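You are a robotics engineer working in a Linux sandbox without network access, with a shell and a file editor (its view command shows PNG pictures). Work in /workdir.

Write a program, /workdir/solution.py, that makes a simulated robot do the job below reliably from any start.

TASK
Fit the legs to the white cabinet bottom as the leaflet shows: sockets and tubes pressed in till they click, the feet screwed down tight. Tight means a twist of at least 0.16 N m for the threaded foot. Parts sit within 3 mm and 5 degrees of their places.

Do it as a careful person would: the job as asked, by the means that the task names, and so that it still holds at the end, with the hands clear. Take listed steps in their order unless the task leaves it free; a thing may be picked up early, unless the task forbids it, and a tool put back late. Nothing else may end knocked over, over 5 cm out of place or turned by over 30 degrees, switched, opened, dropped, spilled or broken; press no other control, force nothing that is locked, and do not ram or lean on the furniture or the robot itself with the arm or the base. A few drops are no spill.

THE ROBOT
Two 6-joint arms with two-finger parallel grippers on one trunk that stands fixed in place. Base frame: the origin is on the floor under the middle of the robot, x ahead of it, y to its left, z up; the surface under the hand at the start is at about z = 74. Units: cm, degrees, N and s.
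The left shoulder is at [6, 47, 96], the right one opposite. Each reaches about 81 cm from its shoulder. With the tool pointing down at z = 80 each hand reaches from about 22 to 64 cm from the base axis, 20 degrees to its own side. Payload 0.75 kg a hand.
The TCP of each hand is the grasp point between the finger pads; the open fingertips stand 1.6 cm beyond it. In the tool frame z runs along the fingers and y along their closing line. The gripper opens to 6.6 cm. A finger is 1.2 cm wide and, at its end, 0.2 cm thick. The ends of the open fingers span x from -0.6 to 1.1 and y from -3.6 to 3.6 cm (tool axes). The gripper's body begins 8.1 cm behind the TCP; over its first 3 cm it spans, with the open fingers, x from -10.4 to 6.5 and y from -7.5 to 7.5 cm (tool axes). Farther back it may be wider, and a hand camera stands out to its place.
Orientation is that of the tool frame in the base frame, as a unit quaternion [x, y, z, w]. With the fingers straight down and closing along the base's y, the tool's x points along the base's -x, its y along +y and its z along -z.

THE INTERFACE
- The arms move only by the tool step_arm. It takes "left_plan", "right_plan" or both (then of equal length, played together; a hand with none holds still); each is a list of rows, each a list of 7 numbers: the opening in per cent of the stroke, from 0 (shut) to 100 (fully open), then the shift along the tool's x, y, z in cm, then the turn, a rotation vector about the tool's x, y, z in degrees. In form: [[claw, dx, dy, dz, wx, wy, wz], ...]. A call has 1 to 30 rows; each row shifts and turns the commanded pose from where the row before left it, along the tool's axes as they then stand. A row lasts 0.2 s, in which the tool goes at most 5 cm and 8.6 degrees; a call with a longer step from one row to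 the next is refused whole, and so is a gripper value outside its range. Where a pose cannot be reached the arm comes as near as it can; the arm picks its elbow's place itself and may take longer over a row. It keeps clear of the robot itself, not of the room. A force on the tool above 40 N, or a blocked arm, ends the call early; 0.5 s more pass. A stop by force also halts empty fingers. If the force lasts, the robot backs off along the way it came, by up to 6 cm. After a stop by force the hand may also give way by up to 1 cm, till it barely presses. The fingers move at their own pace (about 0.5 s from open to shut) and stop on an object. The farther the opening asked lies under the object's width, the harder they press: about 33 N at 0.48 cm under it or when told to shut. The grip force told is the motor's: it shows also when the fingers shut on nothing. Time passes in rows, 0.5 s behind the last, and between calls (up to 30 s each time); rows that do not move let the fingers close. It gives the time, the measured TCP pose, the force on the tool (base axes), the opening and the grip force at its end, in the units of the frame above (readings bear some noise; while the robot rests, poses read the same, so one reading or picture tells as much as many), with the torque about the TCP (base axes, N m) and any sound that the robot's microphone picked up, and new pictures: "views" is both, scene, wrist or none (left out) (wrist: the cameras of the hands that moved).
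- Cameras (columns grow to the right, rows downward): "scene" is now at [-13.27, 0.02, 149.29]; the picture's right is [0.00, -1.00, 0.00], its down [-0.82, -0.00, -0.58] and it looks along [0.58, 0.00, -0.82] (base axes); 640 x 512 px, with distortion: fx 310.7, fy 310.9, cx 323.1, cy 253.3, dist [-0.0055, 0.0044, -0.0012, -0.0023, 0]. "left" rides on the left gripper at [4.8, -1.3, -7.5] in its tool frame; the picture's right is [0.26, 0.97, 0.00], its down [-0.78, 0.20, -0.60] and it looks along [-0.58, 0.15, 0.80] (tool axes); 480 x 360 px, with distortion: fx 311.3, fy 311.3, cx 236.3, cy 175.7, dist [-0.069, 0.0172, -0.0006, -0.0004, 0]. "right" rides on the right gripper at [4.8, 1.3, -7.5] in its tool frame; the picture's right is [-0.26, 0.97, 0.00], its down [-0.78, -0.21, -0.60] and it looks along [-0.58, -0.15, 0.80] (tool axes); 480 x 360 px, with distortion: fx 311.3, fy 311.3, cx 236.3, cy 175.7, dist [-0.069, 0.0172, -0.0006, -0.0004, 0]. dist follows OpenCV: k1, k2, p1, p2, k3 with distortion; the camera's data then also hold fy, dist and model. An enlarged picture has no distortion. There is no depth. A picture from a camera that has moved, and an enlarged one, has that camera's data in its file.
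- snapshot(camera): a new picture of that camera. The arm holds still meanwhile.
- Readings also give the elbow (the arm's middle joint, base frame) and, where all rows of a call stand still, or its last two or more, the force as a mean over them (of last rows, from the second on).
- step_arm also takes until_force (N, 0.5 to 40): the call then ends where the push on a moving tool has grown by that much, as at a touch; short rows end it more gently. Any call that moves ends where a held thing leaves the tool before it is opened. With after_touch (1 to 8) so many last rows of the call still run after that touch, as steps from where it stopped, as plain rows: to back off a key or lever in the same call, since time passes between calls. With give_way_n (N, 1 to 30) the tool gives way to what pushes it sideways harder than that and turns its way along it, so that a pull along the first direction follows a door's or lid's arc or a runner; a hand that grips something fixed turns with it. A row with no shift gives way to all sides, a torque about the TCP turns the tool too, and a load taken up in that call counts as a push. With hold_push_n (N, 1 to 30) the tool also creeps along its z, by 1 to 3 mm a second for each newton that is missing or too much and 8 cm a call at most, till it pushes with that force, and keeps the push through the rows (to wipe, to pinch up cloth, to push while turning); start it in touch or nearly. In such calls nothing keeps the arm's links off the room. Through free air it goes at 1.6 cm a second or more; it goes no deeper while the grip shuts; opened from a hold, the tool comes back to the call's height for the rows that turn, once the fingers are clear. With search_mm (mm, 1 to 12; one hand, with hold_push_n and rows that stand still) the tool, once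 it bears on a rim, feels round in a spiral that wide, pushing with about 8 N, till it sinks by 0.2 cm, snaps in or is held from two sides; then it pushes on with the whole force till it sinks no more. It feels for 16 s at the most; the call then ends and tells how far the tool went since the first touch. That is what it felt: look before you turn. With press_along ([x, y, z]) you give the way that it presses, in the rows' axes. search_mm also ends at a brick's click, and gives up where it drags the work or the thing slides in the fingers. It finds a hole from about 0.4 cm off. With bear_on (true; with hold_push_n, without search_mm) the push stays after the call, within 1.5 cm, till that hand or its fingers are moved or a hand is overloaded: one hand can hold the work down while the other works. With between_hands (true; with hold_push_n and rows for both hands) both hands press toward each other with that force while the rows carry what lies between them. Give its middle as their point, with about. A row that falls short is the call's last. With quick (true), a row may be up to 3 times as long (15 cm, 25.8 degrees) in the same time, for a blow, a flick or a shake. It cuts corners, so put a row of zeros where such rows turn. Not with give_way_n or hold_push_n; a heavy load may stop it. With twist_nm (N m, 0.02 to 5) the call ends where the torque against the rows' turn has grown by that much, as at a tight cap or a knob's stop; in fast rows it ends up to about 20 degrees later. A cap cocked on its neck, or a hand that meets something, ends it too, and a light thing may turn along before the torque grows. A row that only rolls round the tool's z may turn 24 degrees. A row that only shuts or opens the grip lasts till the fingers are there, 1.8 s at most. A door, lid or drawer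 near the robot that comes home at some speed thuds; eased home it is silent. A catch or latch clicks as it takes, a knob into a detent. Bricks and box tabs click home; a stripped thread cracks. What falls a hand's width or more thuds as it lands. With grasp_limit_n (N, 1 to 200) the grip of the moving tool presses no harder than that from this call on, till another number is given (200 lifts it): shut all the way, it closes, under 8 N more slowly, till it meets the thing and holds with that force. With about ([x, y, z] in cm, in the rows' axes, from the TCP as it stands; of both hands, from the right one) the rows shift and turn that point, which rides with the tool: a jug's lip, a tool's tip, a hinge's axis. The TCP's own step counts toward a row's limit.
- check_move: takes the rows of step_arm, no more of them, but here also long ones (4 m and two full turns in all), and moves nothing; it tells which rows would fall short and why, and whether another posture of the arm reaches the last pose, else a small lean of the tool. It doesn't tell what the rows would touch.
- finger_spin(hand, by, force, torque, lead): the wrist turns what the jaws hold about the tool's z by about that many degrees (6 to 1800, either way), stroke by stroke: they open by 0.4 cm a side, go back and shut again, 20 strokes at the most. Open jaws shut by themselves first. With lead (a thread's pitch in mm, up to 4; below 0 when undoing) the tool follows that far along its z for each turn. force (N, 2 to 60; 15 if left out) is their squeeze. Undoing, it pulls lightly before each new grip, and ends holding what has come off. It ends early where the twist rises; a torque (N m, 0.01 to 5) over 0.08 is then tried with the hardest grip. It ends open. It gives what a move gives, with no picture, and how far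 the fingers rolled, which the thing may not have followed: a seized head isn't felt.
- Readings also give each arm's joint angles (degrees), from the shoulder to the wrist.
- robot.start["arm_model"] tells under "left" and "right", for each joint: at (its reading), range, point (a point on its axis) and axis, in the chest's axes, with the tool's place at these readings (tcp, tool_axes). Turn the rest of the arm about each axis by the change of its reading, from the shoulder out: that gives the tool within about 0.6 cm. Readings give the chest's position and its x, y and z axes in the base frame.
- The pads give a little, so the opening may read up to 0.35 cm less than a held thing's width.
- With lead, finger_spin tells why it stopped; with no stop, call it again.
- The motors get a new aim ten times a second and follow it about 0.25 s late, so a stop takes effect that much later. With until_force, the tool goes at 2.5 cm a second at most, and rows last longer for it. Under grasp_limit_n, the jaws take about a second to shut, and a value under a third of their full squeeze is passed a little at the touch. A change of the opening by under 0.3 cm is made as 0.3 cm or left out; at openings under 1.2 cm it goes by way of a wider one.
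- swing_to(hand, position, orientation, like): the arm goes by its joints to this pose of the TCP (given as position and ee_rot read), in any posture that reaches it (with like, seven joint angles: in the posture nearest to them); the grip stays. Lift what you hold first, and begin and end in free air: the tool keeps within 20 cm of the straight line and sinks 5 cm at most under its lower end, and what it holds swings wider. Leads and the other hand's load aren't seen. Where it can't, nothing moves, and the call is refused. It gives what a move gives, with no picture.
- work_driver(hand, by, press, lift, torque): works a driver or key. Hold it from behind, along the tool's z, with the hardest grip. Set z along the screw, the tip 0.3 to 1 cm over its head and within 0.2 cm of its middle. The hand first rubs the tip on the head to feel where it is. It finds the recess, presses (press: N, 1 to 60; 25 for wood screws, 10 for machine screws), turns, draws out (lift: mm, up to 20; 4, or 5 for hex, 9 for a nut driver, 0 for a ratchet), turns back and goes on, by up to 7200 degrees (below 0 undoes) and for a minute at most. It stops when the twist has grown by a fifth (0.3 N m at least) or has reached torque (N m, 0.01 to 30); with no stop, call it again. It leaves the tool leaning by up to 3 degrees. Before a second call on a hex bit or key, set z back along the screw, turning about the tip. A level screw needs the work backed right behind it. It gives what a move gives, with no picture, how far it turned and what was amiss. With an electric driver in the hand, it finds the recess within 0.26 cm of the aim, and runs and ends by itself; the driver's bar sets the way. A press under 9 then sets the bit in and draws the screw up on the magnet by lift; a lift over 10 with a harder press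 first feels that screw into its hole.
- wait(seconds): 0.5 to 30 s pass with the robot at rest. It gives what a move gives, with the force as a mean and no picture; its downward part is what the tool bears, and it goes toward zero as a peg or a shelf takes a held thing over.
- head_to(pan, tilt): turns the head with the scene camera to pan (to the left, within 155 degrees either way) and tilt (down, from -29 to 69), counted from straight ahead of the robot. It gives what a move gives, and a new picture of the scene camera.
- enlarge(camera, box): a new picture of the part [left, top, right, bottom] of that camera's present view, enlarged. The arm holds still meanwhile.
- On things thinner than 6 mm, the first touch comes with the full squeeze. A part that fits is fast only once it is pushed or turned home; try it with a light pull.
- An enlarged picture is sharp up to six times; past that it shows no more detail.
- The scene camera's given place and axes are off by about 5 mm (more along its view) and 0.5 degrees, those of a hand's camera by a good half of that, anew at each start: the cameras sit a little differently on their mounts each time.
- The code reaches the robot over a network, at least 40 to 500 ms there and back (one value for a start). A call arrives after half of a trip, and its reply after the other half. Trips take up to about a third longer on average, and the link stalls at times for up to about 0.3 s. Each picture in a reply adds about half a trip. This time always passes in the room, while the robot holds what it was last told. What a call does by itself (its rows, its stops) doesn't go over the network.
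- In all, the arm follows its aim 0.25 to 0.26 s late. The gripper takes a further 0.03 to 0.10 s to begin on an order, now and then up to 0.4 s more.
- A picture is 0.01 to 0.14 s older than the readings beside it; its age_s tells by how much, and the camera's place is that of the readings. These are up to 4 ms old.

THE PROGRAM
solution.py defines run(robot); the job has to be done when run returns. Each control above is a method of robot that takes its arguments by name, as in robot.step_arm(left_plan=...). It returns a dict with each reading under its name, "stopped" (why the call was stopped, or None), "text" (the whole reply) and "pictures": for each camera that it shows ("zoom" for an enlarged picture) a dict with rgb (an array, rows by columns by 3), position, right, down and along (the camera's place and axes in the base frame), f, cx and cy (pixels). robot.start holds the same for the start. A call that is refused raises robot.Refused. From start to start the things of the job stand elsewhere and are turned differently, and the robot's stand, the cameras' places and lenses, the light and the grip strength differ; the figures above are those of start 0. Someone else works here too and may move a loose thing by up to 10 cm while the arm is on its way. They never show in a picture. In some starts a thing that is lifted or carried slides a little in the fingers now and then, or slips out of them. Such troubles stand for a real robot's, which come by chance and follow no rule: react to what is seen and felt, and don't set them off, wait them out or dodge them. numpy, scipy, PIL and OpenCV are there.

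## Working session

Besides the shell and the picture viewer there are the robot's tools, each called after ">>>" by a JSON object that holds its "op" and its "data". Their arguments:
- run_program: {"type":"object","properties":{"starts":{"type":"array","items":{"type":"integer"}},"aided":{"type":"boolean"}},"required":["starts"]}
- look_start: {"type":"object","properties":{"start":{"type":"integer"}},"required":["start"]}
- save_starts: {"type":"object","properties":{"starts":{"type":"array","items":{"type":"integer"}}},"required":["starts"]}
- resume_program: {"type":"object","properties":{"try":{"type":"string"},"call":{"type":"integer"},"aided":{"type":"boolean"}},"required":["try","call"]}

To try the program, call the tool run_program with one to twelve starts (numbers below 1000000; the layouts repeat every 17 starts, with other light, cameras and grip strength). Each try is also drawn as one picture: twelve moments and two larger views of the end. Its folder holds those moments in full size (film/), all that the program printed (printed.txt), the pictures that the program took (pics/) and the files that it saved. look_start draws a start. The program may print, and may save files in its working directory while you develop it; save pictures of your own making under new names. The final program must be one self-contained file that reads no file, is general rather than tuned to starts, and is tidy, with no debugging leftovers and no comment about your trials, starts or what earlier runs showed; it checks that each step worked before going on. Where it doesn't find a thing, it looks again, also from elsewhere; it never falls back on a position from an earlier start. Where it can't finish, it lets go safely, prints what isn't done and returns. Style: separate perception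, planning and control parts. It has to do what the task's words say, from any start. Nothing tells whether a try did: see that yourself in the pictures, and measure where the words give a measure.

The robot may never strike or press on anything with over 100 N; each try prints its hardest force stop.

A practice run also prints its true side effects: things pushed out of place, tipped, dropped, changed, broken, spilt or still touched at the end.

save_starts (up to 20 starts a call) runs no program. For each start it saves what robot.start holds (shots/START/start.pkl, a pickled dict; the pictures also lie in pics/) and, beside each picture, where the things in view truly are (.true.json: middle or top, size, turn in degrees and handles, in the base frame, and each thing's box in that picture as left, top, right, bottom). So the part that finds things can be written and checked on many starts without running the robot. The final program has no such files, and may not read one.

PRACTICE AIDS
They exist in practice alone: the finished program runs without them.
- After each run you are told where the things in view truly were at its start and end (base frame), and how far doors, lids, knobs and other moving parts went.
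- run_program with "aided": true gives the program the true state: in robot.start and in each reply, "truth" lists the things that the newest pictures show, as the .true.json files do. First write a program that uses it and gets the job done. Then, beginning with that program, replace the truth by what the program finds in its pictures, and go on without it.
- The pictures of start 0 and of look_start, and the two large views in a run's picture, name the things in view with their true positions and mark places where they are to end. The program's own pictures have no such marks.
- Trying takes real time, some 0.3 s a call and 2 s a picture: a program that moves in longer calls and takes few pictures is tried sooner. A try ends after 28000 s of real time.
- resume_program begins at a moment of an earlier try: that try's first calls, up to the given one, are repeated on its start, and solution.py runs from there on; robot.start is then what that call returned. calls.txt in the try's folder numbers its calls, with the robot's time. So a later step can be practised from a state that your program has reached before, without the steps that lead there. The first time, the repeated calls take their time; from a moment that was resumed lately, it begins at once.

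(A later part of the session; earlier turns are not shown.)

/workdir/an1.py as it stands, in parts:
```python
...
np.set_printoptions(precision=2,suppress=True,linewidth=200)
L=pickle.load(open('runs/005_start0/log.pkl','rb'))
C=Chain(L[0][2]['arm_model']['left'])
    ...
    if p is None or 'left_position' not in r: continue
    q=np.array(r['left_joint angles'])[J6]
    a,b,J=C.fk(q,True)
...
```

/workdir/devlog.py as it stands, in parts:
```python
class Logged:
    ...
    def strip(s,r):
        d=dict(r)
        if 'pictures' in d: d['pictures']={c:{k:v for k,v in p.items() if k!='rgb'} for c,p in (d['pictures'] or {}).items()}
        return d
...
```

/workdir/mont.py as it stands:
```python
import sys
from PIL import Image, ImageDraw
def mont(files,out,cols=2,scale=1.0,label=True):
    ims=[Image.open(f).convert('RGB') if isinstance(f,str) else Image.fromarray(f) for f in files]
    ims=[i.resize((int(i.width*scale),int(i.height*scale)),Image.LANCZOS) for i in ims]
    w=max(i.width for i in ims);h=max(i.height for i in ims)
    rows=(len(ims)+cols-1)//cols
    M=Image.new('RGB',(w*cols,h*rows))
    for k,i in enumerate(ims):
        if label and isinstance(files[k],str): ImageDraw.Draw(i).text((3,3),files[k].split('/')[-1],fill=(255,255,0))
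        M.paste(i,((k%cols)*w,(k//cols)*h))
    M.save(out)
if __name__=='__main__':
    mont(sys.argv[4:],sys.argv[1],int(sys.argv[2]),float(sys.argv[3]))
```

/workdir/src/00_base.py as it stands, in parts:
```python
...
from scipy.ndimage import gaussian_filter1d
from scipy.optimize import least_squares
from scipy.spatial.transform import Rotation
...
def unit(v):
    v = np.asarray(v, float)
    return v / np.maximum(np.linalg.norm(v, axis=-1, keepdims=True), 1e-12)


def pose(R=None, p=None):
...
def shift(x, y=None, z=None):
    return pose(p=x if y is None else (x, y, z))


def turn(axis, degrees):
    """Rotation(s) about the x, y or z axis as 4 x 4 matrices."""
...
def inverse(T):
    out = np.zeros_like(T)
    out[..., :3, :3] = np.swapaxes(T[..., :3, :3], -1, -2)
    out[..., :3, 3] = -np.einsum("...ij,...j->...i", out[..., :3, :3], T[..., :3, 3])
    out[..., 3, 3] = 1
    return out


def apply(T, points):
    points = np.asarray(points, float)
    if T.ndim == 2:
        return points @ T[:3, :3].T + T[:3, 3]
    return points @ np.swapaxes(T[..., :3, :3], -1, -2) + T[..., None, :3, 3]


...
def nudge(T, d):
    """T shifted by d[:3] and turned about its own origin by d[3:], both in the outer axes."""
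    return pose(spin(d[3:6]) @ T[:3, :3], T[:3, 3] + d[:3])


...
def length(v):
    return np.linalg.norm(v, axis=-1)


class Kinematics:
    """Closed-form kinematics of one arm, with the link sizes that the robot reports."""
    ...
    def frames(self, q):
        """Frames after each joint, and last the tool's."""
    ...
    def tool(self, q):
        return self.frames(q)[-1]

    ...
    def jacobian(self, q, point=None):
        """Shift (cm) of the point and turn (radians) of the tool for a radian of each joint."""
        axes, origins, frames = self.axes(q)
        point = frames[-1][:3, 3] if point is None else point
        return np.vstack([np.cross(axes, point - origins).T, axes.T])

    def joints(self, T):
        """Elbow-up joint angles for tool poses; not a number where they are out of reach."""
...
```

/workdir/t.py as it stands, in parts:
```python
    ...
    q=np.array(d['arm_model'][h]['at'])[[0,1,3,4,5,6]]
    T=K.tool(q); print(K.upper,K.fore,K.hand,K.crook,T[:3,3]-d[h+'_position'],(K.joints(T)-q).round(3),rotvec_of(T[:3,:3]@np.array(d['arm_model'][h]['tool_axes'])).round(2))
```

>>> {"op": "run_program", "data": {"starts": [0,17,14], "aided": true}}

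```text
start 0: the program ran to its end; ended at 230 s after 128 calls; force stops 0; side effects: none; picture: runs/008_start0/film.png
truly, at the start (base frame, cm): drilled cabinet bottom middle [51.0, 0.0, 74.9], turned -90.0 degrees; leg socket middle [50.4, 44.4, 76.6], turned -75.0 degrees; leg socket middle [50.5, 25.9, 77.4], turned -90.0 degrees; leg socket middle [63.3, 44.5, 76.0], turned -16.0 degrees; leg socket middle [49.6, 17.8, 75.8], turned 26.0 degrees; leg tube middle [59.5, 35.5, 78.9], turned -90.0 degrees; leg tube middle [59.4, -24.8, 78.9], turned -88.0 degrees; leg tube middle [59.5, 26.5, 78.9], turned -90.0 degrees; leg tube middle [52.0, -16.0, 75.8], turned 93.0 degrees; threaded foot middle [50.4, -24.5, 76.6], turned -88.0 degrees; threaded foot middle [46.9, -42.9, 75.5], turned 140.0 degrees; threaded foot middle [41.9, -24.8, 76.6], turned -88.0 degrees; threaded foot middle [55.4, -42.3, 75.5], turned 112.0 degrees; foot board middle [51.1, -29.6, 75.3], turned -88.0 degrees; socket board middle [51.0, 31.0, 75.3], turned -90.0 degrees
truly, at the end (base frame, cm): drilled cabinet bottom middle [51.0, 0.0, 74.9], turned -90.0 degrees; leg socket middle [50.4, 44.4, 76.6], turned -75.0 degrees; leg socket middle [50.5, 25.9, 77.4], turned -90.0 degrees; leg socket middle [63.3, 44.5, 76.0], turned -16.0 degrees; leg socket middle [49.6, 17.8, 75.8], turned 26.0 degrees; leg tube middle [59.5, 35.5, 78.9], turned -90.0 degrees; leg tube middle [59.4, -24.8, 78.9], turned -88.0 degrees; leg tube middle [59.5, 26.5, 78.9], turned -90.0 degrees; leg tube middle [52.0, -16.0, 75.8], turned 93.0 degrees; threaded foot middle [50.4, -24.5, 76.6], turned -88.0 degrees; threaded foot middle [46.9, -42.9, 75.5], turned 140.0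 degrees; threaded foot middle [41.9, -24.8, 76.6], turned -88.0 degrees; threaded foot middle [55.4, -42.3, 75.5], turned 112.0 degrees
230.27244472503662

start 17: the program ran to its end; ended at 239 s after 128 calls; force stops 0; side effects: none; picture: runs/008_start17/film.png
truly, at the start (base frame, cm): drilled cabinet bottom middle [51.0, 0.0, 74.9], turned -90.0 degrees; leg socket middle [50.4, 44.3, 76.6], turned -75.0 degrees; leg socket middle [50.5, 25.9, 77.4], turned -90.0 degrees; leg socket middle [63.3, 44.5, 76.0], turned -16.0 degrees; leg socket middle [49.6, 17.8, 75.8], turned 26.0 degrees; leg tube middle [59.5, 35.5, 78.9], turned -90.0 degrees; leg tube middle [59.4, -24.9, 78.9], turned -88.0 degrees; leg tube middle [59.5, 26.5, 78.9], turned -90.0 degrees; leg tube middle [51.9, -16.0, 75.8], turned 93.0 degrees; threaded foot middle [50.4, -24.6, 76.6], turned -88.0 degrees; threaded foot middle [46.9, -42.9, 75.5], turned 140.0 degrees; threaded foot middle [41.9, -24.8, 76.6], turned -88.0 degrees; threaded foot middle [55.4, -42.3, 75.5], turned 112.0 degrees; foot board middle [51.1, -29.6, 75.3], turned -88.0 degrees; socket board middle [51.0, 31.0, 75.3], turned -90.0 degrees
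truly, at the end (base frame, cm): drilled cabinet bottom middle [51.0, 0.0, 74.9], turned -90.0 degrees; leg socket middle [50.4, 44.3, 76.6], turned -75.0 degrees; leg socket middle [50.5, 25.9, 77.4], turned -90.0 degrees; leg socket middle [63.3, 44.5, 76.0], turned -16.0 degrees; leg socket middle [49.6, 17.8, 75.8], turned 26.0 degrees; leg tube middle [59.5, 35.5, 78.9], turned -90.0 degrees; leg tube middle [59.4, -24.9, 78.9], turned -88.0 degrees; leg tube middle [59.5, 26.5, 78.9], turned -90.0 degrees; leg tube middle [51.9, -16.0, 75.8], turned 93.0 degrees; threaded foot middle [50.4, -24.6, 76.6], turned -88.0 degrees; threaded foot middle [46.9, -42.9, 75.5], turned 140.0 degrees; threaded foot middle [41.9, -24.8, 76.6], turned -88.0 degrees; threaded foot middle [55.4, -42.3, 75.5], turned 112.0 degrees
237.95839166641235

start 14: the program ran to its end; ended at 258 s after 129 calls; force stops 0; side effects: none; picture: runs/008_start14/film.png
truly, at the start (base frame, cm): drilled cabinet bottom middle [46.0, -5.0, 74.9], turned -90.0 degrees; leg socket middle [45.5, 31.1, 77.4], turned -90.0 degrees; leg socket middle [55.5, 12.3, 75.8], turned 162.0 degrees; leg socket middle [30.7, 37.0, 75.8], turned -103.0 degrees; leg socket middle [30.7, 13.4, 75.8], turned -75.0 degrees; leg tube middle [55.5, 38.9, 75.8], turned -14.0 degrees; leg tube middle [36.5, -23.5, 75.8], turned 174.0 degrees; leg tube middle [45.3, 12.8, 75.8], turned 176.0 degrees; leg tube middle [54.5, -40.5, 78.9], turned -90.0 degrees; threaded foot middle [47.3, -23.3, 75.8], turned -156.0 degrees; threaded foot middle [35.2, -49.1, 75.5], turned -90.0 degrees; threaded foot middle [46.7, -48.5, 75.5], turned -56.0 degrees; threaded foot middle [58.1, -48.7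, 75.8], turned -134.0 degrees; foot board middle [46.0, -36.0, 75.3], turned -90.0 degrees; socket board middle [46.0, 26.0, 75.3], turned -90.0 degrees
truly, at the end (base frame, cm): drilled cabinet bottom middle [46.0, -5.0, 74.9], turned -90.0 degrees; leg socket middle [45.5, 31.1, 77.4], turned -90.0 degrees; leg socket middle [55.5, 12.3, 75.8], turned 162.0 degrees; leg socket middle [30.7, 37.0, 75.8], turned -103.0 degrees; leg socket middle [30.7, 13.4, 75.8], turned -75.0 degrees; leg tube middle [55.5, 38.9, 75.8], turned -14.0 degrees; leg tube middle [36.5, -23.5, 75.8], turned 174.0 degrees; leg tube middle [45.3, 12.8, 75.8], turned 176.0 degrees; leg tube middle [54.5, -40.5, 78.9], turned -90.0 degrees; threaded foot middle [47.3, -23.3, 75.8], turned -156.0 degrees; threaded foot middle [35.2, -49.1, 75.5], turned -90.0 degrees; threaded foot middle [46.7, -48.5, 75.5], turned -56.0 degrees; threaded foot middle [58.1, -48.7, 75.8], turned -134.0 degrees
it found no way there; nothing moved
252.0885455608368
```

```bash
cd /workdir; python3 mont.py v/a.png 5 0.55 $(ls runs/008_start17/pics/*_left.png | head -26 | tail -25)
```

```text
(no output)
```

View /workdir/v/a.png

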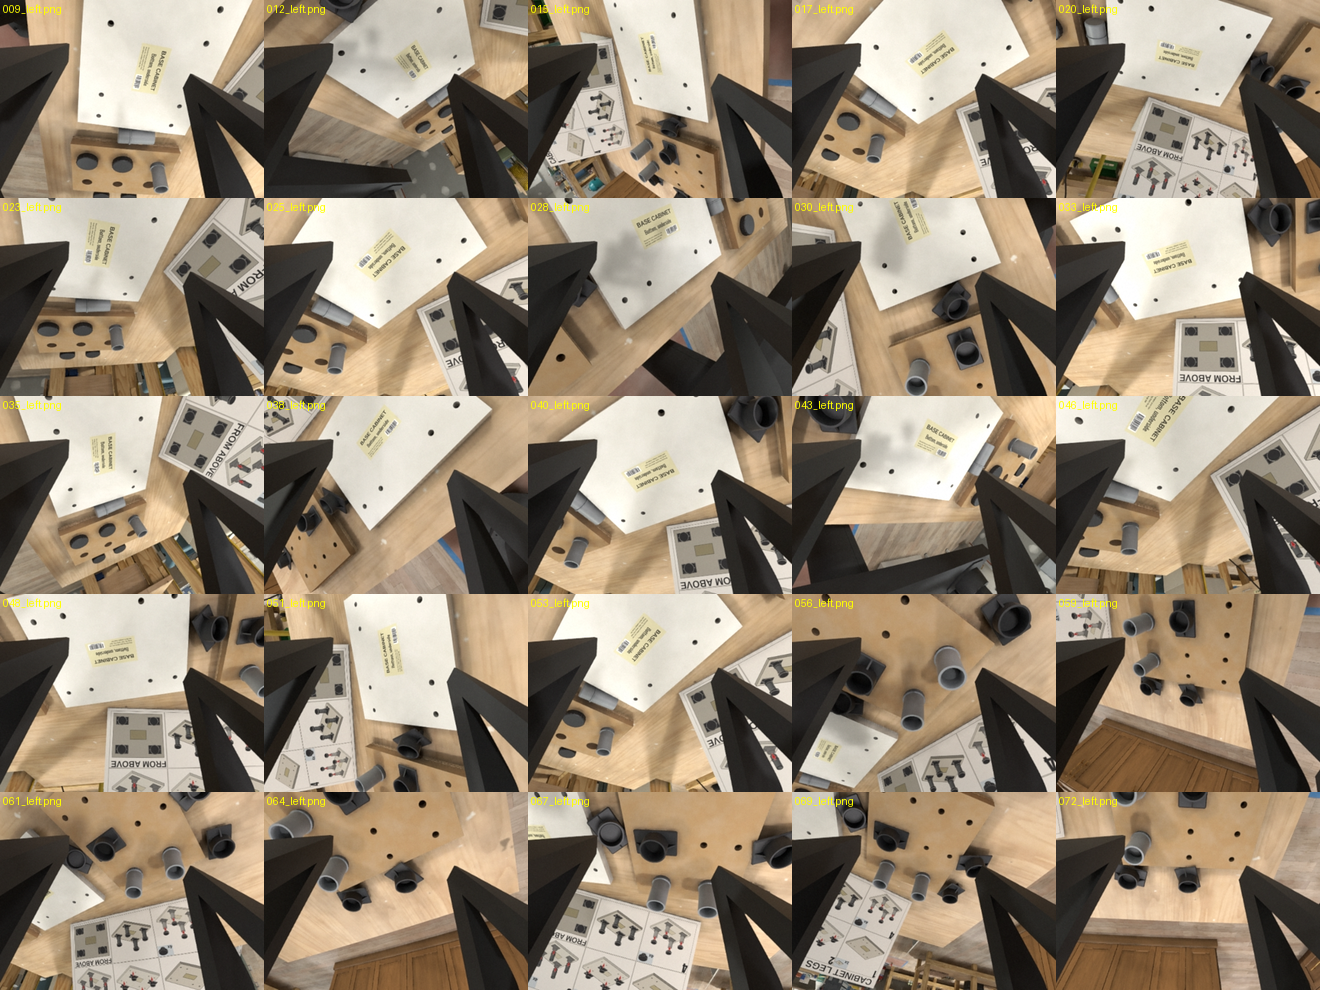

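```bash
cd /workdir; sed -i 's/^from scipy.optimize import least_squares/from scipy.optimize import least_squares\nfrom scipy.spatial import ConvexHull/' src/00_base.py
cat > src/10_shape.py <<'E'

# ======================================================================================
# Shapes
# ======================================================================================


class Round:
    """An upright cylinder, bored from above down to `floor` if `bore` is given."""

    def __init__(self, radius, low, high, bore=0.0, floor=0.0, at=(0.0, 0.0)):
        self.radius, self.low, self.high, self.bore, self.floor = radius, low, high, bore, floor
        self.at = np.array(at, float)

    def _span(self, start, way, radius, low, high):
        p, d = start[:, :2] - self.at, way[:, :2]
        a, b = np.sum(d * d, 1) + 1e-12, np.sum(p * d, 1)
        root = np.sqrt(np.maximum(b * b - a * (np.sum(p * p, 1) - radius ** 2), 0))
        rise = np.where(np.abs(way[:, 2]) < 1e-9, 1e-9, way[:, 2])
        t0, t1 = (low - start[:, 2]) / rise, (high - start[:, 2]) / rise
        return (np.maximum(np.maximum((-b - root) / a, np.minimum(t0, t1)), 0),
                np.minimum(np.minimum((-b + root) / a, np.maximum(t0, t1)), 1))

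    def blocks(self, start, way, grow):
        enter, leave = self._span(start, way, self.radius + grow, self.low - grow, self.high + grow)
        inside = leave - enter
        if self.bore:
            a, b = self._span(start, way, self.bore - grow, self.floor + grow, self.high + 1)
            inside = inside - np.maximum(np.minimum(leave, b) - np.maximum(enter, a), 0)
        return inside > 1e-7

    def distance(self, points):
        out = length(points[..., :2] - self.at) - self.radius
        along = np.abs(points[..., 2] - (self.low + self.high) / 2) - (self.high - self.low) / 2
        return np.hypot(np.maximum(out, 0), np.maximum(along, 0)) + np.minimum(np.maximum(out, along), 0)

    def corners(self):
        a = np.linspace(0, 2 * np.pi, 24, endpoint=False)
        ring = self.at + self.radius * np.c_[np.cos(a), np.sin(a)]
        return np.vstack([np.c_[ring, np.full(24, z)] for z in (self.low, self.high)])


class Block:
    """The convex hull of some points."""

    def __init__(self, points):
        self.points = np.array(points, float)
        self.planes = np.unique(ConvexHull(self.points).equations.round(5) + 0.0, axis=0)

    @classmethod
    def box(cls, xs, ys, zs):
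        return cls(list(itertools.product(xs, ys, zs)))

    def blocks(self, start, way, grow):
        outside = start @ self.planes[:, :3].T + self.planes[:, 3] - grow
        rate = way @ self.planes[:, :3].T
        t = -outside / np.where(np.abs(rate) < 1e-9, 1e-9, rate)
        return np.where(rate > -1e-9, t, 1).min(1).clip(max=1) > np.where(rate <= -1e-9, t, 0).max(1)

    def distance(self, points):
        return (points @ self.planes[:, :3].T + self.planes[:, 3]).max(-1)

    def corners(self):
        return self.points


class Shape:
    """A thing's solids, and the edges by which it is recognised, in its own frame.

    lines: pairs of points; rings: (x, y, z, radius); walls, whose outline shows: (x, y, radius, low, high).
    """

    def __init__(self, solids, lines=(), rings=(), walls=()):
        self.solids, self.lines, self.rings, self.walls = solids, list(lines), list(rings), list(walls)
        self.corners = np.vstack([s.corners() for s in solids])

    def hides(self, points, eye, grow=-0.02):
        hidden = np.zeros(len(points), bool)
        for solid in self.solids:
            hidden |= solid.blocks(points, eye - points, grow)
        return hidden

    def distance(self, points):
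        return np.min([s.distance(points) for s in self.solids], axis=0)

    def edges(self, eye, step):
        """Points on the edges that can be seen from the eye, and the edges' directions there."""
        lines = list(self.lines)
        for x, y, radius, low, high in self.walls:
            to_eye = eye[:2] - (x, y)
            if length(to_eye) > 1.2 * radius:
                a = np.arctan2(to_eye[1], to_eye[0]) + np.array([1, -1]) * np.arccos(radius / length(to_eye))
                lines += [((u, v, low), (u, v, high)) for u, v in (x, y) + radius * np.c_[np.cos(a), np.sin(a)]]
        points, ways = [], []
        for a, b in np.array(lines, float).reshape(-1, 2, 3):
            n = max(int(length(b - a) / step), 1)
            points.append(a + (np.arange(n)[:, None] + 0.5) / n * (b - a))
            ways.append(np.tile(unit(b - a), (n, 1)))
        for x, y, z, radius in self.rings:
            a = np.linspace(0, 2 * np.pi, max(int(2 * np.pi * radius / step), 14), endpoint=False)
            points.append(np.c_[x + radius * np.cos(a), y + radius * np.sin(a), np.full(len(a), z)])
            ways.append(np.c_[-np.sin(a), np.cos(a), np.zeros(len(a))])
        points, ways = np.vstack(points), np.vstack(ways)
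        seen = ~self.hides(points, eye) & (length(np.cross(ways, unit(points - eye))) > 0.3)
        return points[seen], ways[seen]


def outline(x, y, z):
    corners = [(x, y, z), (-x, y, z), (-x, -y, z), (x, -y, z)]
    return list(zip(corners, corners[1:] + corners[:1]))


def slab(x, y, thickness, holes):
    """A drilled board; its frame lies in the middle of its top face."""
    uprights = [((u, v, 0), (u, v, -thickness)) for u in (x, -x) for v in (y, -y)]
    return Shape([Block.box((-x, x), (-y, y), (-thickness, 0))],
                 outline(x, y, 0) + outline(x, y, -thickness) + uprights,
                 [(u, v, 0, radius) for u, v, radius in holes])

E
cat > src/20_fit.py <<'E'

# ======================================================================================
# Perception: pictures, and shapes fitted to their edges
# ======================================================================================


class Picture:
    """A picture without distortion, and the pose that its camera is said to have."""

    def __init__(self, raw):
        self.focal = np.array([raw["f"], raw.get("fy", raw["f"])], float)
        self.centre = np.array([raw["cx"], raw["cy"]], float)
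        rgb = np.ascontiguousarray(raw["rgb"], dtype=np.uint8)
        if raw.get("dist") is not None:
            K = np.array([[self.focal[0], 0, self.centre[0]], [0, self.focal[1], self.centre[1]], [0, 0, 1]])
            maps = cv2.initUndistortRectifyMap(K, np.array(raw["dist"], float), None, K, rgb.shape[1::-1], cv2.CV_32F)
            rgb = cv2.remap(rgb, *maps, cv2.INTER_CUBIC, borderMode=cv2.BORDER_REPLICATE)
        self.rgb = rgb.astype(np.float32)
        self.size = np.array(rgb.shape[1::-1])
        axes = np.array([raw["right"], raw["down"], raw["along"]], float).T
        self.told = pose(Rotation.from_matrix(axes).as_matrix(), raw["position"])
        self._edge_maps = {}

    def pixels(self, points):
        return points[..., :2] / np.maximum(points[..., 2:], 0.5) * self.focal + self.centre

    def rays(self, pixels):
        flat = (np.asarray(pixels, float) - self.centre) / self.focal
        return np.concatenate([flat, np.ones(flat.shape[:-1] + (1,))], -1)

    def inside(self, pixels, margin=3):
        return np.all((pixels >= margin) & (pixels < self.size - margin), axis=-1)

    def colours(self, pixels):
        return cv2.remap(self.rgb, pixels.astype(np.float32), None, cv2.INTER_LINEAR,
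                         borderMode=cv2.BORDER_REPLICATE)

    def crossings(self, pixels, normals, reach, keep=4):
        """Offsets and strengths (0 to 1) of the clearest edges along each normal."""
        s = np.arange(-np.ceil(reach) - 3, np.ceil(reach) + 3.1, 0.5)
        across = pixels[:, None] + s[:, None] * normals[:, None]
        along = normals[:, None, ::-1] * (1, -1)
        profile = sum(self.colours(across + k * along) for k in (-2, -1, 0, 1, 2)) / 5
        slope = np.sqrt(np.mean((2 * gaussian_filter1d(profile, 1.6, axis=1, order=1)) ** 2, -1))
        contrast = slope / (profile.mean(-1) + 30) / EDGE_CONTRAST
        before, here, after = slope[:, :-2], slope[:, 1:-1], slope[:, 2:]
        peak = (here > before) & (here >= after) & (np.abs(s[1:-1]) <= reach)
        strength = np.where(peak, (contrast ** 2 / (1 + contrast ** 2))[:, 1:-1], 0)
        place = s[1:-1] + (0.25 * (after - before) / np.maximum(2 * here - before - after, 1e-6)).clip(-0.5, 0.5)
        best = np.argsort(-strength, axis=1)[:, :keep]
        return np.take_along_axis(place, best, 1), np.take_along_axis(strength, best, 1)

    def edge_maps(self, spread):
        """For each of eight directions, how near (on the scale of `spread` pixels) such an edge is."""
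        if spread not in self._edge_maps:
            smooth = cv2.GaussianBlur(self.rgb, (0, 0), 1.1)
            gx, gy = (cv2.Sobel(smooth, cv2.CV_32F, a, 1 - a, scale=0.125) for a in (1, 0))
            xx, yy, xy = (gx * gx).mean(-1), (gy * gy).mean(-1), (gx * gy).mean(-1)
            contrast = (xx + yy) / ((smooth.mean(-1) + 30) * EDGE_CONTRAST) ** 2
            direction = np.arctan2(2 * xy, xx - yy) / 2
            disc = cv2.getStructuringElement(cv2.MORPH_ELLIPSE, (2 * (spread // 2) + 1,) * 2)
            maps = [contrast / (1 + contrast) * np.cos(direction - k * np.pi / 8) ** 12 for k in range(8)]
            self._edge_maps[spread] = np.array([cv2.GaussianBlur(cv2.dilate(m.astype(np.float32), disc), (0, 0),
                                                                 spread / 3) for m in maps])
        return self._edge_maps[spread]


EDGE_CONTRAST = 0.03


@dataclass
class Sight:
    """A shape in a picture. `place` gives its pose in the camera's frame for the unknowns of a fit;
    `screens` are other shapes, with their poses in the camera's frame, that may stand in the way."""
    picture: Picture
    shape: Shape
    place: object
    screens: list = field(default_factory=list)
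    spacing: float = 5.0

    def samples(self, x):
        """Edge points (own frame) that should show, with their pixels and their normals in the picture."""
        T = self.place(x)
        eye = inverse(T)[:3, 3]
        points, ways = self.shape.edges(eye, self.spacing * length(eye) / self.picture.focal[0])
        seen = apply(T, points)
        keep = (seen[:, 2] > 2) & self.picture.inside(self.picture.pixels(seen))
        for shape, S in self.screens:
            to_screen = inverse(S)
            keep[keep] = ~shape.hides(apply(to_screen, seen[keep]), to_screen[:3, 3], 0.06)
        points, ways = points[keep], ways[keep]
        pixels = self.picture.pixels(apply(T, points))
        along = unit(self.picture.pixels(apply(T, points + 0.01 * ways)) - pixels)
        return points, pixels, along[:, ::-1] * (1, -1)

    def linearise(self, x, reach):
        points, pixels, normals = self.samples(x)
        if len(points) < 3:
            return np.zeros((0, len(x))), np.zeros((0, 4)), np.zeros((0, 4))
        moved = [self.picture.pixels(apply(self.place(x + 1e-3 * e), points)) for e in np.eye(len(x))]
        slopes = np.sum((np.array(moved) - pixels) * normals, -1).T / 1e-3
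        return (slopes,) + self.picture.crossings(pixels, normals, reach)

    def support(self, x, width=1.2):
        """For each edge point that should show, how well the picture bears it out (0 to 1)."""
        _, pixels, normals = self.samples(x)
        if len(pixels) < 3:
            return np.zeros(0)
        places, strengths = self.picture.crossings(pixels, normals, 3 * width)
        return (strengths * np.exp(-0.5 * (places / width) ** 2)).max(1)

    def slide(self, x, radius, spread):
        """The shift in the picture at which the edges match best, and that match (0 to 1)."""
        _, pixels, normals = self.samples(x)
        if len(pixels) < 8:
            return np.zeros(2), 0.0
        pick = slice(None, None, 1 + len(pixels) // 300)
        pixels, normals = pixels[pick], normals[pick]
        maps = self.picture.edge_maps(spread)
        kind = np.round(np.arctan2(normals[:, 1], normals[:, 0]) * 8 / np.pi).astype(int) % 8
        steps = np.arange(-radius, radius + 1, max(spread // 2, 1))
        shifts = np.stack(np.meshgrid(steps, steps), -1).reshape(-1, 2)
        at = np.round(pixels + shifts[:, None]).astype(int)
        fits = self.picture.inside(at, 0)
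        at = at.clip(0, self.picture.size - 1)
        match = np.where(fits, maps[kind, at[..., 1], at[..., 0]], 0.25).mean(1)
        best = np.argmax(match - 0.03 * (length(shifts) / radius) ** 2)
        return shifts[best].astype(float), float(match[best])


@dataclass
class Fit:
    x: np.ndarray
    information: np.ndarray     # what the edges alone say, as an inverse covariance
    covariance: np.ndarray
    score: float
    count: int


def fit_edges(sights, doubt, start=None, reaches=(10, 5, 3, 2)):
    """The unknowns, expected at zero within `doubt`, that lay the shapes' edges on the pictures' edges."""
    doubt = np.asarray(doubt, float)
    prior = np.diag(doubt ** -2.0) if doubt.ndim == 1 else np.linalg.inv(doubt)
    x = np.zeros(len(prior)) if start is None else np.array(start, float)
    information = 0 * prior
    for reach in reaches:
        slopes, places, strengths = (np.vstack(a) for a in zip(*[s.linearise(x, reach) for s in sights]))
        step = np.zeros(len(x))
        for width in np.geomspace(reach / 2, max(reach / 5, 0.6), 6):
            share = strengths * np.exp(-0.5 * ((places - (slopes @ step)[:, None]) / width) ** 2)
            share /= (share.sum(1, keepdims=True) + 0.15) * max(2.0, 2 * width) ** 2
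            information = slopes.T @ (share.sum(1)[:, None] * slopes)
            step = np.linalg.solve(information + prior, slopes.T @ (share * places).sum(1) - prior @ x)
        x = x + step
    support = np.concatenate([s.support(x) for s in sights])
    return Fit(x, information, np.linalg.inv(information + prior), float(support.sum() / (len(support) + 5)),
               len(support))

E
cat > dev.py <<'E'
import glob,json,pickle,os,sys,time
for _f in sorted(glob.glob('/workdir/src/[0-9]*.py')): exec(compile(open(_f).read(),_f,'exec'))
from mont import mont
np.set_printoptions(precision=2,suppress=True,linewidth=200)
def load(f):
    raw=json.load(open(f.replace('.png','.json'))); raw['rgb']=cv2.imread(f)[...,::-1]
    return Picture(raw)
def draw(pic,sights,x,scale=1,gamma=1.0):
    im=np.ascontiguousarray(cv2.resize((255*(pic.rgb/255)**gamma).astype(np.uint8),None,fx=scale,fy=scale,interpolation=cv2.INTER_CUBIC))
    for s in sights:
        _,px,_=s.samples(x); sup=s.support(x)
        for p,w in zip(px,sup):
            cv2.circle(im,tuple(np.round(((p+.5)*scale-.5)*16).astype(int)),int(10*scale**.5),(0,255,0) if w>.4 else (255,0,0),-1,cv2.LINE_AA,4)
    return im
def toolpose(r,h): return pose(Rotation.from_quat(r[h+'_ee_rot']).as_matrix(),r[h+'_position'])
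def q6(r,h): return np.array(r[h+'_joint angles'])[[0,1,3,4,5,6]]
def pics_of(run):
    """log entries with their picture files attached"""
    L=pickle.load(open(run+'/log.pkl','rb'))
    files={c:sorted(glob.glob(f'{run}/pics/*_{c}.png'),key=lambda f:int(os.path.basename(f).split('_')[0])) for c in ('left','right','scene','zoom')}
    for name,kw,r in L:
        for c,p in (r.get('pictures') or {}).items():
            p['file']=files[c].pop(0) if files[c] else None
    return L
E
cat > cal1.py <<'E'
from dev import *
PANEL=slab(14,12,1.8,[(x,y,.49) for x in (-11.6,-6.4,6.4,11.6) for y in (-7.8,7.8)])
SB=slab(10,13,2.7,[(x,y,.5) for x in (-7.7,-2.5,2.5,7.7) for y in (-9,-.5)]+[(x,8.5,1.75) for x in (-4.5,4.5)])
FB=slab(10,13,2.7,[(x,y,1.4) for x in (-5.1,5.1) for y in (-9,-.5)]+[(x,8.5,1.75) for x in (-4.5,4.5)])
out={}
for run in sys.argv[1:]:
    L=pics_of(run); tr={t['name']:t for t in L[0][2]['truth']}
    names=('drilled cabinet bottom','socket board','foot board')
    Ts=[shift(*tr[n]['centre'][:2],tr[n]['foot_top_z'][1])@turn('z',tr[n]['yaw']) for n in names]
    Z=[load(r['pictures']['zoom']['file']) for n,k,r in L if n=='enlarge']
    def place(i,z): return lambda x: inverse(nudge(z.told,x[:6]))@nudge(Ts[i],np.r_[x[6+3*i:8+3*i],0,0,0,x[8+3*i]])
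    S=[Sight(z,sh,place(i,z)) for i,(z,sh) in enumerate(zip(Z,(PANEL,SB,FB)))]
    f=fit_edges(S,[.5]*6+[.02,.02,.05]+[.1,.1,.5]*2,reaches=(30,20,10,5,3,2)); print(run,f.x,f.score)
    mont([draw(z,[s],f.x) for z,s in zip(Z,S)],'v/a.png',2)
    Ts=[nudge(Ts[i],np.r_[f.x[6+3*i:8+3*i],0,0,0,f.x[8+3*i]]) for i in range(3)]
    ims=[];rows=[]
    for n,k,r in L[1:]:
        for h in ('left','right'):
            if h in r.get('pictures',{}):
                p=load(r['pictures'][h]['file'])
                S=[Sight(p,sh,(lambda x,T=T:inverse(nudge(p.told,x))@T),spacing=4) for sh,T in zip((PANEL,SB,FB),Ts)]
                best=None
                k=np.argmin([length((inverse(p.told)@T)[:2,3]) for T in Ts])
                for roll in (-4,0,4):
                    x=np.r_[0,0,0,p.told[:3,2]*roll]
                    d,m=S[k].slide(x,40,6)
                    x[3:]+=p.told[:3,:3]@np.degrees([d[1],-d[0],0])/p.focal[0]*.9
                    f=fit_edges(S,[1,1,1,4,4,4],x,reaches=(16,10,5,3,2))
                    if best is None or f.score>best.score: best=f
                f=best
                rows.append(dict(h=h,r=r,told=p.told,true=nudge(p.told,f.x),x=f.x,info=f.information,score=f.score))
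                ims.append(draw(p,S,f.x))
    out[run]=(L[0][2],rows)
    mont(ims[::5],'v/b.png',4,.7)
pickle.dump(out,open('cal1.pkl','wb'))
for r in rows[::2]: print(r['h'],q6(r['r'],r['h']),r['x'],round(r['score'],2))
E
time python3 cal1.py runs/008_start0 runs/008_start14 runs/008_start17
```

```text
runs/008_start0 [-0.38 -0.45 -0.    0.23  0.32 -0.    0.    0.   -0.   -0.01  0.03 -0.01 -0.02 -0.07 -0.06] 0.7682933653734443
runs/008_start14 [ 0.59  0.09 -0.51  0.02  0.24 -0.45 -0.    0.    0.   -0.02  0.02 -0.01  0.   -0.03 -0.  ] 0.8002842923994846
runs/008_start17 [-0.47  0.22  0.61 -0.1  -0.45 -0.31  0.    0.    0.01 -0.    0.03 -0.03 -0.01 -0.07 -0.07] 0.7883854306085175
left [ 45.3  57.1  15.9  -1.9 111.5 -50.8] [-0.59 -0.89 -0.89 -0.66 -3.01  1.72] 0.74
left [ 75.2  25.   84.8 -43.1  54.7 153.9] [-0.52 -0.46 -0.11 -2.63 -0.33 -0.98] 0.77
left [ 58.1  50.3  21.6  -6.2 104.7  54.3] [-0.04 -0.58 -0.75 -1.3  -2.3   1.64] 0.59
left [ 46.7  49.3  31.9  -3.3  98.8 -15.1] [-0.22 -0.87 -0.9  -0.76 -2.83  1.52] 0.65
left [24.3 40.2 48.6 35.  86.9 73. ] [-0.31 -0.6  -1.05  0.98 -0.98  2.38] 0.67
left [ 45.4  14.1  90.9 -16.3  52.3 -50.8] [-0.24 -1.06 -0.41 -1.8  -2.29  0.24] 0.73
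left [46.6 38.6 53.9  2.2 87.1  0.9] [-0.09 -0.82 -0.84 -0.6  -2.47  1.5 ] 0.62
left [ 46.1  54.7  27.8  -5.8  87.6 -22.2] [-0.2  -0.95 -0.7  -1.04 -2.62  1.39] 0.64
left [ 60.2  13.4 110.4 -50.4  19.1 157.8] [-0.75 -0.57 -0.19 -2.2   0.55 -1.5 ] 0.7
left [  9.8  29.3  72.    0.6  82.6 -63. ] [-0.19 -0.57 -0.63  1.28 -2.77  1.24] 0.59
left [ 10.2   7.5  90.4   7.2  80.7 -43.3] [ 0.   -0.55 -0.7   1.17 -2.5   1.58] 0.59
left [ 20.5   1.7 111.3  10.9  55.5  -3.2] [ 0.22 -0.44 -0.62  0.46 -2.18  1.35] 0.53
left [23.3 30.1 57.2 -0.6 95.  99.2] [-0.21  0.35 -0.62 -0.01 -2.41  1.6 ] 0.58
left [23.1 14.2 95.3  3.3 71.2  5.2] [ 0.02 -0.37 -0.89  0.61 -2.68  1.16] 0.5
left [ 29.1  34.4  56.8 -14.7 100.4  22.5] [-0.36 -0.62 -1.21  1.64 -3.83 -0.13] 0.49
right [ 41.1  51.4  39.9   4.5  87.1 -50.7] [-0.33  0.23  0.28 -0.71 -1.75  1.73] 0.72
right [  28.7    1.1  117.1   18.6   28.8 -123.7] [-0.42  0.01  0.43 -1.7  -1.95  1.97] 0.7
right [ 66.8  21.   94.6 -57.7  49.7 -70.4] [-0.88  0.4   0.3  -1.22 -1.35  2.6 ] 0.54
right [ 46.9  55.9  21.5   1.5 104.5  -3.9] [-0.48  0.3   0.04 -0.44 -1.91  1.47] 0.56
right [ 51.4   7.8 111.2 -41.1  26.9 -87.7] [-0.75  0.34  0.38 -1.22 -1.63  2.63] 0.57
right [ 38.2  49.9  27.2   5.6 102.1 -39.6] [-0.31  0.26  0.24 -0.69 -1.66  1.36] 0.74
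right [ 45.9  57.2  16.6  -0.1 108.3 -22.6] [-0.39  0.33  0.2  -0.52 -1.66  1.36] 0.62
right [ 61.   33.6  64.3 -39.5  71.9 -68.1] [-0.62  0.44  0.39 -1.19 -1.31  2.23] 0.65
right [50.7 32.9 58.   4.3 74.5 53.6] [-0.45  0.23  0.11 -0.61 -2.15  1.61] 0.6
right [ 21.3  21.8  76.9   1.2  79.2 -14.2] [-0.19  0.07  0.25 -1.15 -1.37  2.01] 0.54
right [ 22.2  14.4  82.   -5.1  83.7 -40.3] [-0.18  0.14  0.38 -1.25 -1.11  2.01] 0.52
right [ -5.6  22.   93.3  48.2  70.1 133.3] [-0.4  -0.17 -0.02 -2.03 -1.39  1.36] 0.61
right [22.  24.5 67.2  0.5 95.9  6.4] [-0.17  0.27  0.15 -1.12 -1.35  1.69] 0.48
right [  1.2 -35.1 140.9  33.   54.3   1. ] [-0.41 -0.21  0.1  -2.24 -1.51  1.36] 0.73
right [ 31.4  29.5  74.6 -10.8  88.5  23.2] [-0.15  0.22  0.18 -0.73 -1.08  2.2 ] 0.53
real	0m51.461s
user	0m50.371s
sys	0m0.682s
```

View /workdir/v/a.png

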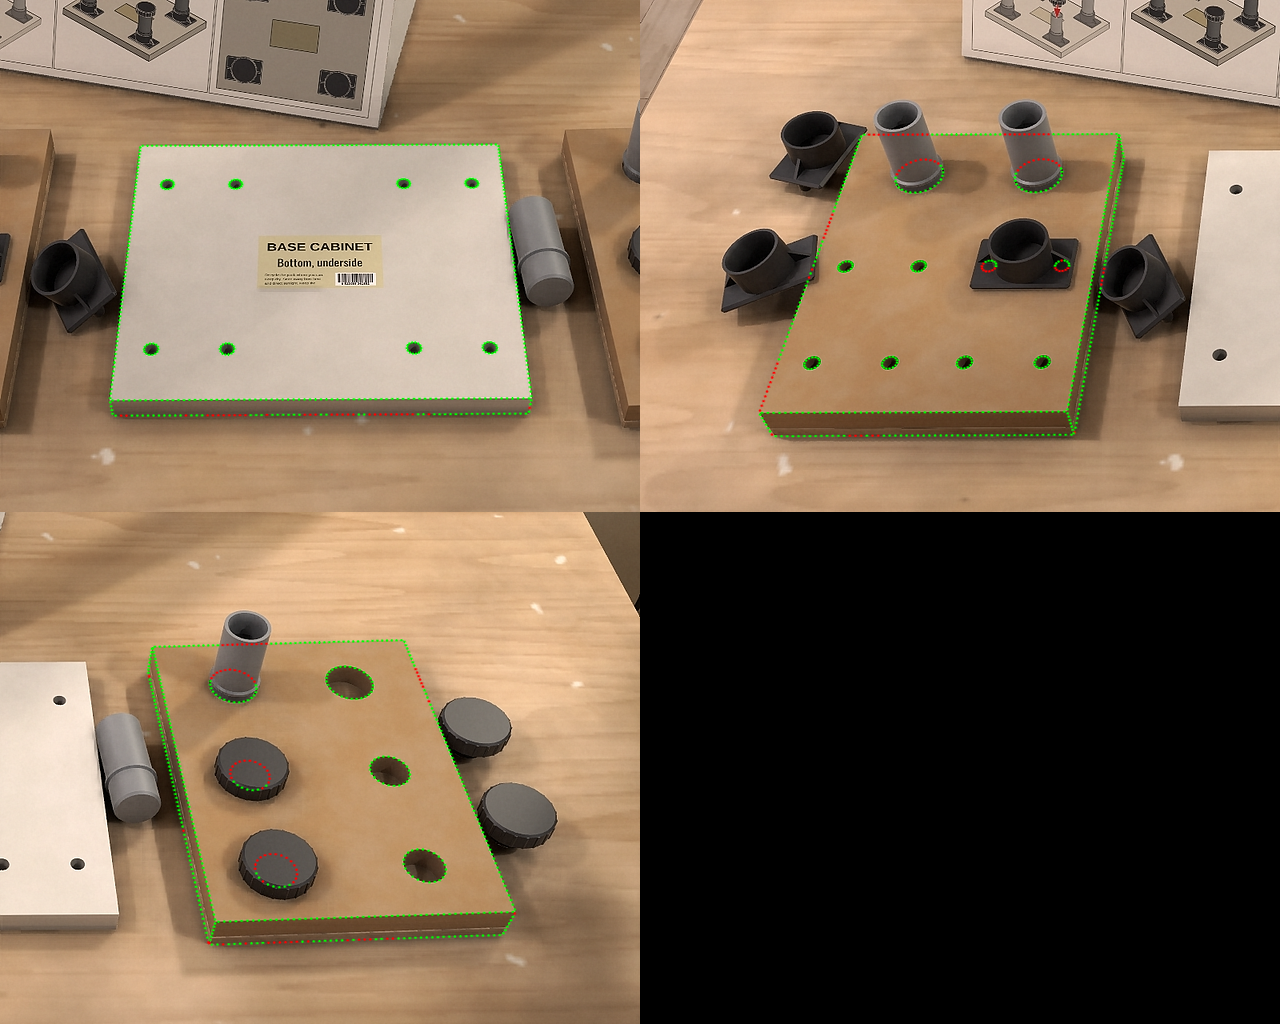

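```bash
cd /workdir; cat > cal2.py <<'E'
from dev import *
D=pickle.load(open('cal1.pkl','rb'))
def gravity(K,q):
    axes,org,F=K.axes(q)
    pts=[(1,apply(F[1],[0,0,20]),.8),(2,apply(F[2],[0,0,10]),.32),(3,apply(F[3],[0,0,26]),.41),(4,apply(F[4],[0,0,4]),.11),(5,apply(F[5],[-1.5,0,9]),.6)]
    return np.array([sum(np.cross(p-org[i],[0,0,-9.81*m])@axes[i] for k,p,m in pts if k>=i)/100 for i in range(6)])
def design(K,row,parts):
    q=K.joints(toolpose(row['r'],row['h'])); T=K.tool(q); c=row['told'][:3,3]
    J=K.jacobian(q,c).copy(); J[:3]*=np.pi/180
    g=gravity(K,q); cols=[];sig=[]
    R=T[:3,:3]; Z=np.zeros((3,3))
    cols.append(J);sig+=[2]*6
    cols.append(np.block([[R,Z],[Z,R]]));sig+=[.3]*3+[.4]*3
    if 'g' in parts: cols.append((J*g)[:,1:]);sig+=[.3,.5,1,1,1]
    if 's' in parts: cols.append((J*np.tanh(g/.05))[:,1:]);sig+=[.5]*5
    if 'b' in parts:
        A=np.zeros((6,6));A[:3,:3]=np.eye(3);A[3:,3:]=np.eye(3);A[:3,3:]=np.cross(np.eye(3),c-K.shoulder).T*np.pi/180
        cols.append(A);sig+=[.3]*6
    if 'l' in parts:
        F=K.frames(q);cols.append(np.array([np.r_[F[i][:3,2],0,0,0] for i in (1,2)]).T);sig+=[.3]*2
    if 'h' in parts:
        cols.append(np.hstack([J*np.sin(np.radians(q)),J*np.cos(np.radians(q))]));sig+=[.5]*12
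    if 'k' in parts:
        cols.append(J*q/100);sig+=[1]*6
    return np.hstack(cols),np.array(sig),g
if __name__=='__main__':
 for parts in ('','g','s','gs','gb','gl','gh','gk','gsbl','gsblh'):
  print('model',parts)
  for run,(st,rows) in D.items():
    for h in ('left','right'):
        K=Kinematics(st['arm_model'][h],np.array([0,0,96.]))
        rr=[r for r in rows if r['h']==h and r['score']>.55]
        ds=[design(K,r,parts) for r in rr]; sig=ds[0][1]
        W=[np.linalg.inv(np.linalg.inv(r['info'])+np.diag([.05]*3+[.1]*3)**2) for r in rr]
        w=np.ones(len(rr))
        for it in range(5):
            H=np.diag(sig**-2.)+sum(a*A.T@Wi@A for a,(A,_,_),Wi in zip(w,ds,W)); b=sum(a*A.T@Wi@r['x'] for a,(A,_,_),Wi,r in zip(w,ds,W,rr))
            p=np.linalg.solve(H,b); E=np.array([r['x']-A@p for (A,_,_),r in zip(ds,rr)])
            chi=np.array([e@Wi@e for e,Wi in zip(E,W)]); w=1/(1+chi/20)
        print(' ',run[-7:],h[0],len(rr),'chi %.1f'%np.median(chi),np.median(np.abs(E),0)*1.48,p if parts in('gs',) else '')
E
python3 cal2.py
```

```text
model 
  _start0 l 27 chi 6.3 [0.22 0.13 0.17 0.16 0.29 0.04] 
  _start0 r 27 chi 2.3 [0.1  0.07 0.09 0.1  0.19 0.06] 
  start14 l 30 chi 2.9 [0.05 0.07 0.11 0.11 0.15 0.1 ] 
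  start14 r 29 chi 12.2 [0.17 0.17 0.14 0.25 0.29 0.09] 
  start17 l 26 chi 8.6 [0.29 0.12 0.12 0.23 0.31 0.08] 
  start17 r 20 chi nan [nan nan nan nan nan nan] 
model g
  _start0 l 27 chi 3.7 [0.15 0.13 0.12 0.17 0.28 0.05] 
  _start0 r 27 chi 2.1 [0.09 0.11 0.05 0.11 0.23 0.07] 
  start14 l 30 chi 3.5 [0.07 0.07 0.1  0.14 0.16 0.07] 
  start14 r 29 chi 10.5 [0.18 0.16 0.11 0.27 0.29 0.1 ] 
  start17 l 26 chi 6.0 [0.17 0.13 0.09 0.21 0.25 0.09] 
  start17 r 20 chi nan [nan nan nan nan nan nan] 
model s
  _start0 l 27 chi 6.6 [0.23 0.14 0.17 0.16 0.36 0.05] 
  _start0 r 27 chi 2.1 [0.11 0.07 0.09 0.1  0.18 0.09] 
  start14 l 30 chi 3.0 [0.07 0.07 0.1  0.12 0.19 0.07] 
  start14 r 29 chi 13.5 [0.17 0.16 0.14 0.25 0.34 0.1 ] 
  start17 l 26 chi 8.5 [0.3  0.12 0.12 0.21 0.38 0.09] 
  start17 r 20 chi nan [nan nan nan nan nan nan] 
model gs
  _start0 l 27 chi 3.8 [0.15 0.13 0.12 0.17 0.28 0.04] [ 0.97 -1.5   0.47 -1.29 -2.51  2.59 -0.1  -0.31  0.09 -0.03 -0.11 -0.04  0.09  0.24  0.87 -0.42 -0.   -0.09  0.03  0.01 -0.04 -0.03]
  _start0 r 27 chi 1.8 [0.09 0.1  0.05 0.12 0.17 0.09] [ 0.78 -0.26  0.27 -1.57 -1.   -0.99  0.09  0.02 -0.04 -0.37  0.13 -0.06  0.03 -0.01 -0.02 -0.21  0.05 -0.02  0.02  0.03  0.04  0.1 ]
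  start14 l 30 chi 3.4 [0.07 0.07 0.1  0.13 0.16 0.07] [-0.01  0.08  0.78 -0.55  0.37 -2.07  0.32  0.01  0.16 -0.17  0.02  0.05  0.02 -0.26 -0.48 -0.12 -0.    0.01  0.05 -0.03  0.03  0.02]
  start14 r 29 chi 11.3 [0.18 0.16 0.12 0.26 0.27 0.1 ] [-2.1   0.69 -2.19  3.89  1.99 -4.96 -0.26 -0.04 -0.06  0.43  0.   -0.18 -0.02  0.44 -0.42 -0.09 -0.06  0.04 -0.14 -0.01  0.09  0.  ]
  start17 l 26 chi 5.9 [0.17 0.13 0.08 0.22 0.25 0.08] [ 0.95 -1.5   0.86 -1.33 -2.56  2.31 -0.24  0.12  0.69 -0.23 -0.13 -0.1   0.1   0.13  0.88  0.38  0.11 -0.09  0.05 -0.07 -0.14 -0.02]
  start17 r 20 chi nan [nan nan nan nan nan nan] [nan nan nan nan nan nan nan nan nan nan nan nan nan nan nan nan nan nan nan nan nan nan]
model gb
  _start0 l 27 chi 0.7 [0.05 0.05 0.07 0.06 0.11 0.05] 
  _start0 r 27 chi 0.4 [0.04 0.03 0.03 0.06 0.09 0.03] 
  start14 l 30 chi 0.7 [0.05 0.04 0.05 0.07 0.08 0.06] 
  start14 r 29 chi 1.0 [0.05 0.04 0.06 0.05 0.1  0.06] 
  start17 l 26 chi 0.8 [0.05 0.03 0.07 0.07 0.05 0.04] 
  start17 r 20 chi nan [nan nan nan nan nan nan] 
model gl
  _start0 l 27 chi 3.1 [0.11 0.12 0.1  0.14 0.22 0.05] 
  _start0 r 27 chi 1.9 [0.11 0.07 0.04 0.08 0.18 0.08] 
  start14 l 30 chi 3.1 [0.07 0.06 0.09 0.1  0.19 0.06] 
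  start14 r 29 chi 7.9 [0.17 0.18 0.1  0.24 0.32 0.11] 
  start17 l 26 chi 4.1 [0.11 0.12 0.08 0.13 0.17 0.07] 
  start17 r 20 chi nan [nan nan nan nan nan nan] 
model gh
  _start0 l 27 chi 2.9 [0.13 0.1  0.1  0.16 0.27 0.08] 
  _start0 r 27 chi 1.6 [0.1  0.06 0.05 0.12 0.18 0.08] 
  start14 l 30 chi 2.7 [0.06 0.07 0.09 0.14 0.1  0.09] 
  start14 r 29 chi 9.3 [0.15 0.13 0.12 0.24 0.32 0.13] 
  start17 l 26 chi 4.9 [0.14 0.11 0.08 0.22 0.26 0.13] 
  start17 r 20 chi nan [nan nan nan nan nan nan] 
model gk
  _start0 l 27 chi 2.9 [0.15 0.1  0.11 0.16 0.27 0.08] 
  _start0 r 27 chi 1.5 [0.1  0.06 0.06 0.12 0.2  0.08] 
  start14 l 30 chi 3.3 [0.06 0.06 0.09 0.14 0.15 0.08] 
  start14 r 29 chi 8.8 [0.13 0.14 0.12 0.26 0.31 0.14] 
  start17 l 26 chi 5.2 [0.14 0.11 0.09 0.22 0.25 0.12] 
  start17 r 20 chi nan [nan nan nan nan nan nan] 
model gsbl
  _start0 l 27 chi 0.7 [0.03 0.04 0.08 0.07 0.11 0.05] 
  _start0 r 27 chi 0.3 [0.05 0.04 0.02 0.06 0.07 0.05] 
  start14 l 30 chi 0.7 [0.05 0.04 0.05 0.08 0.08 0.05] 
  start14 r 29 chi 1.2 [0.06 0.04 0.06 0.07 0.08 0.05] 
  start17 l 26 chi 0.9 [0.05 0.03 0.06 0.07 0.05 0.04] 
  start17 r 20 chi nan [nan nan nan nan nan nan] 
model gsblh
  _start0 l 27 chi 0.7 [0.04 0.03 0.06 0.07 0.08 0.03] 
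  _start0 r 27 chi 0.3 [0.06 0.03 0.02 0.06 0.07 0.03] 
  start14 l 30 chi 0.6 [0.05 0.03 0.04 0.07 0.09 0.03] 
  start14 r 29 chi 1.0 [0.06 0.05 0.06 0.06 0.08 0.05] 
  start17 l 26 chi 0.8 [0.06 0.03 0.05 0.08 0.04 0.03] 
  start17 r 20 chi nan [nan nan nan nan nan nan] 
```

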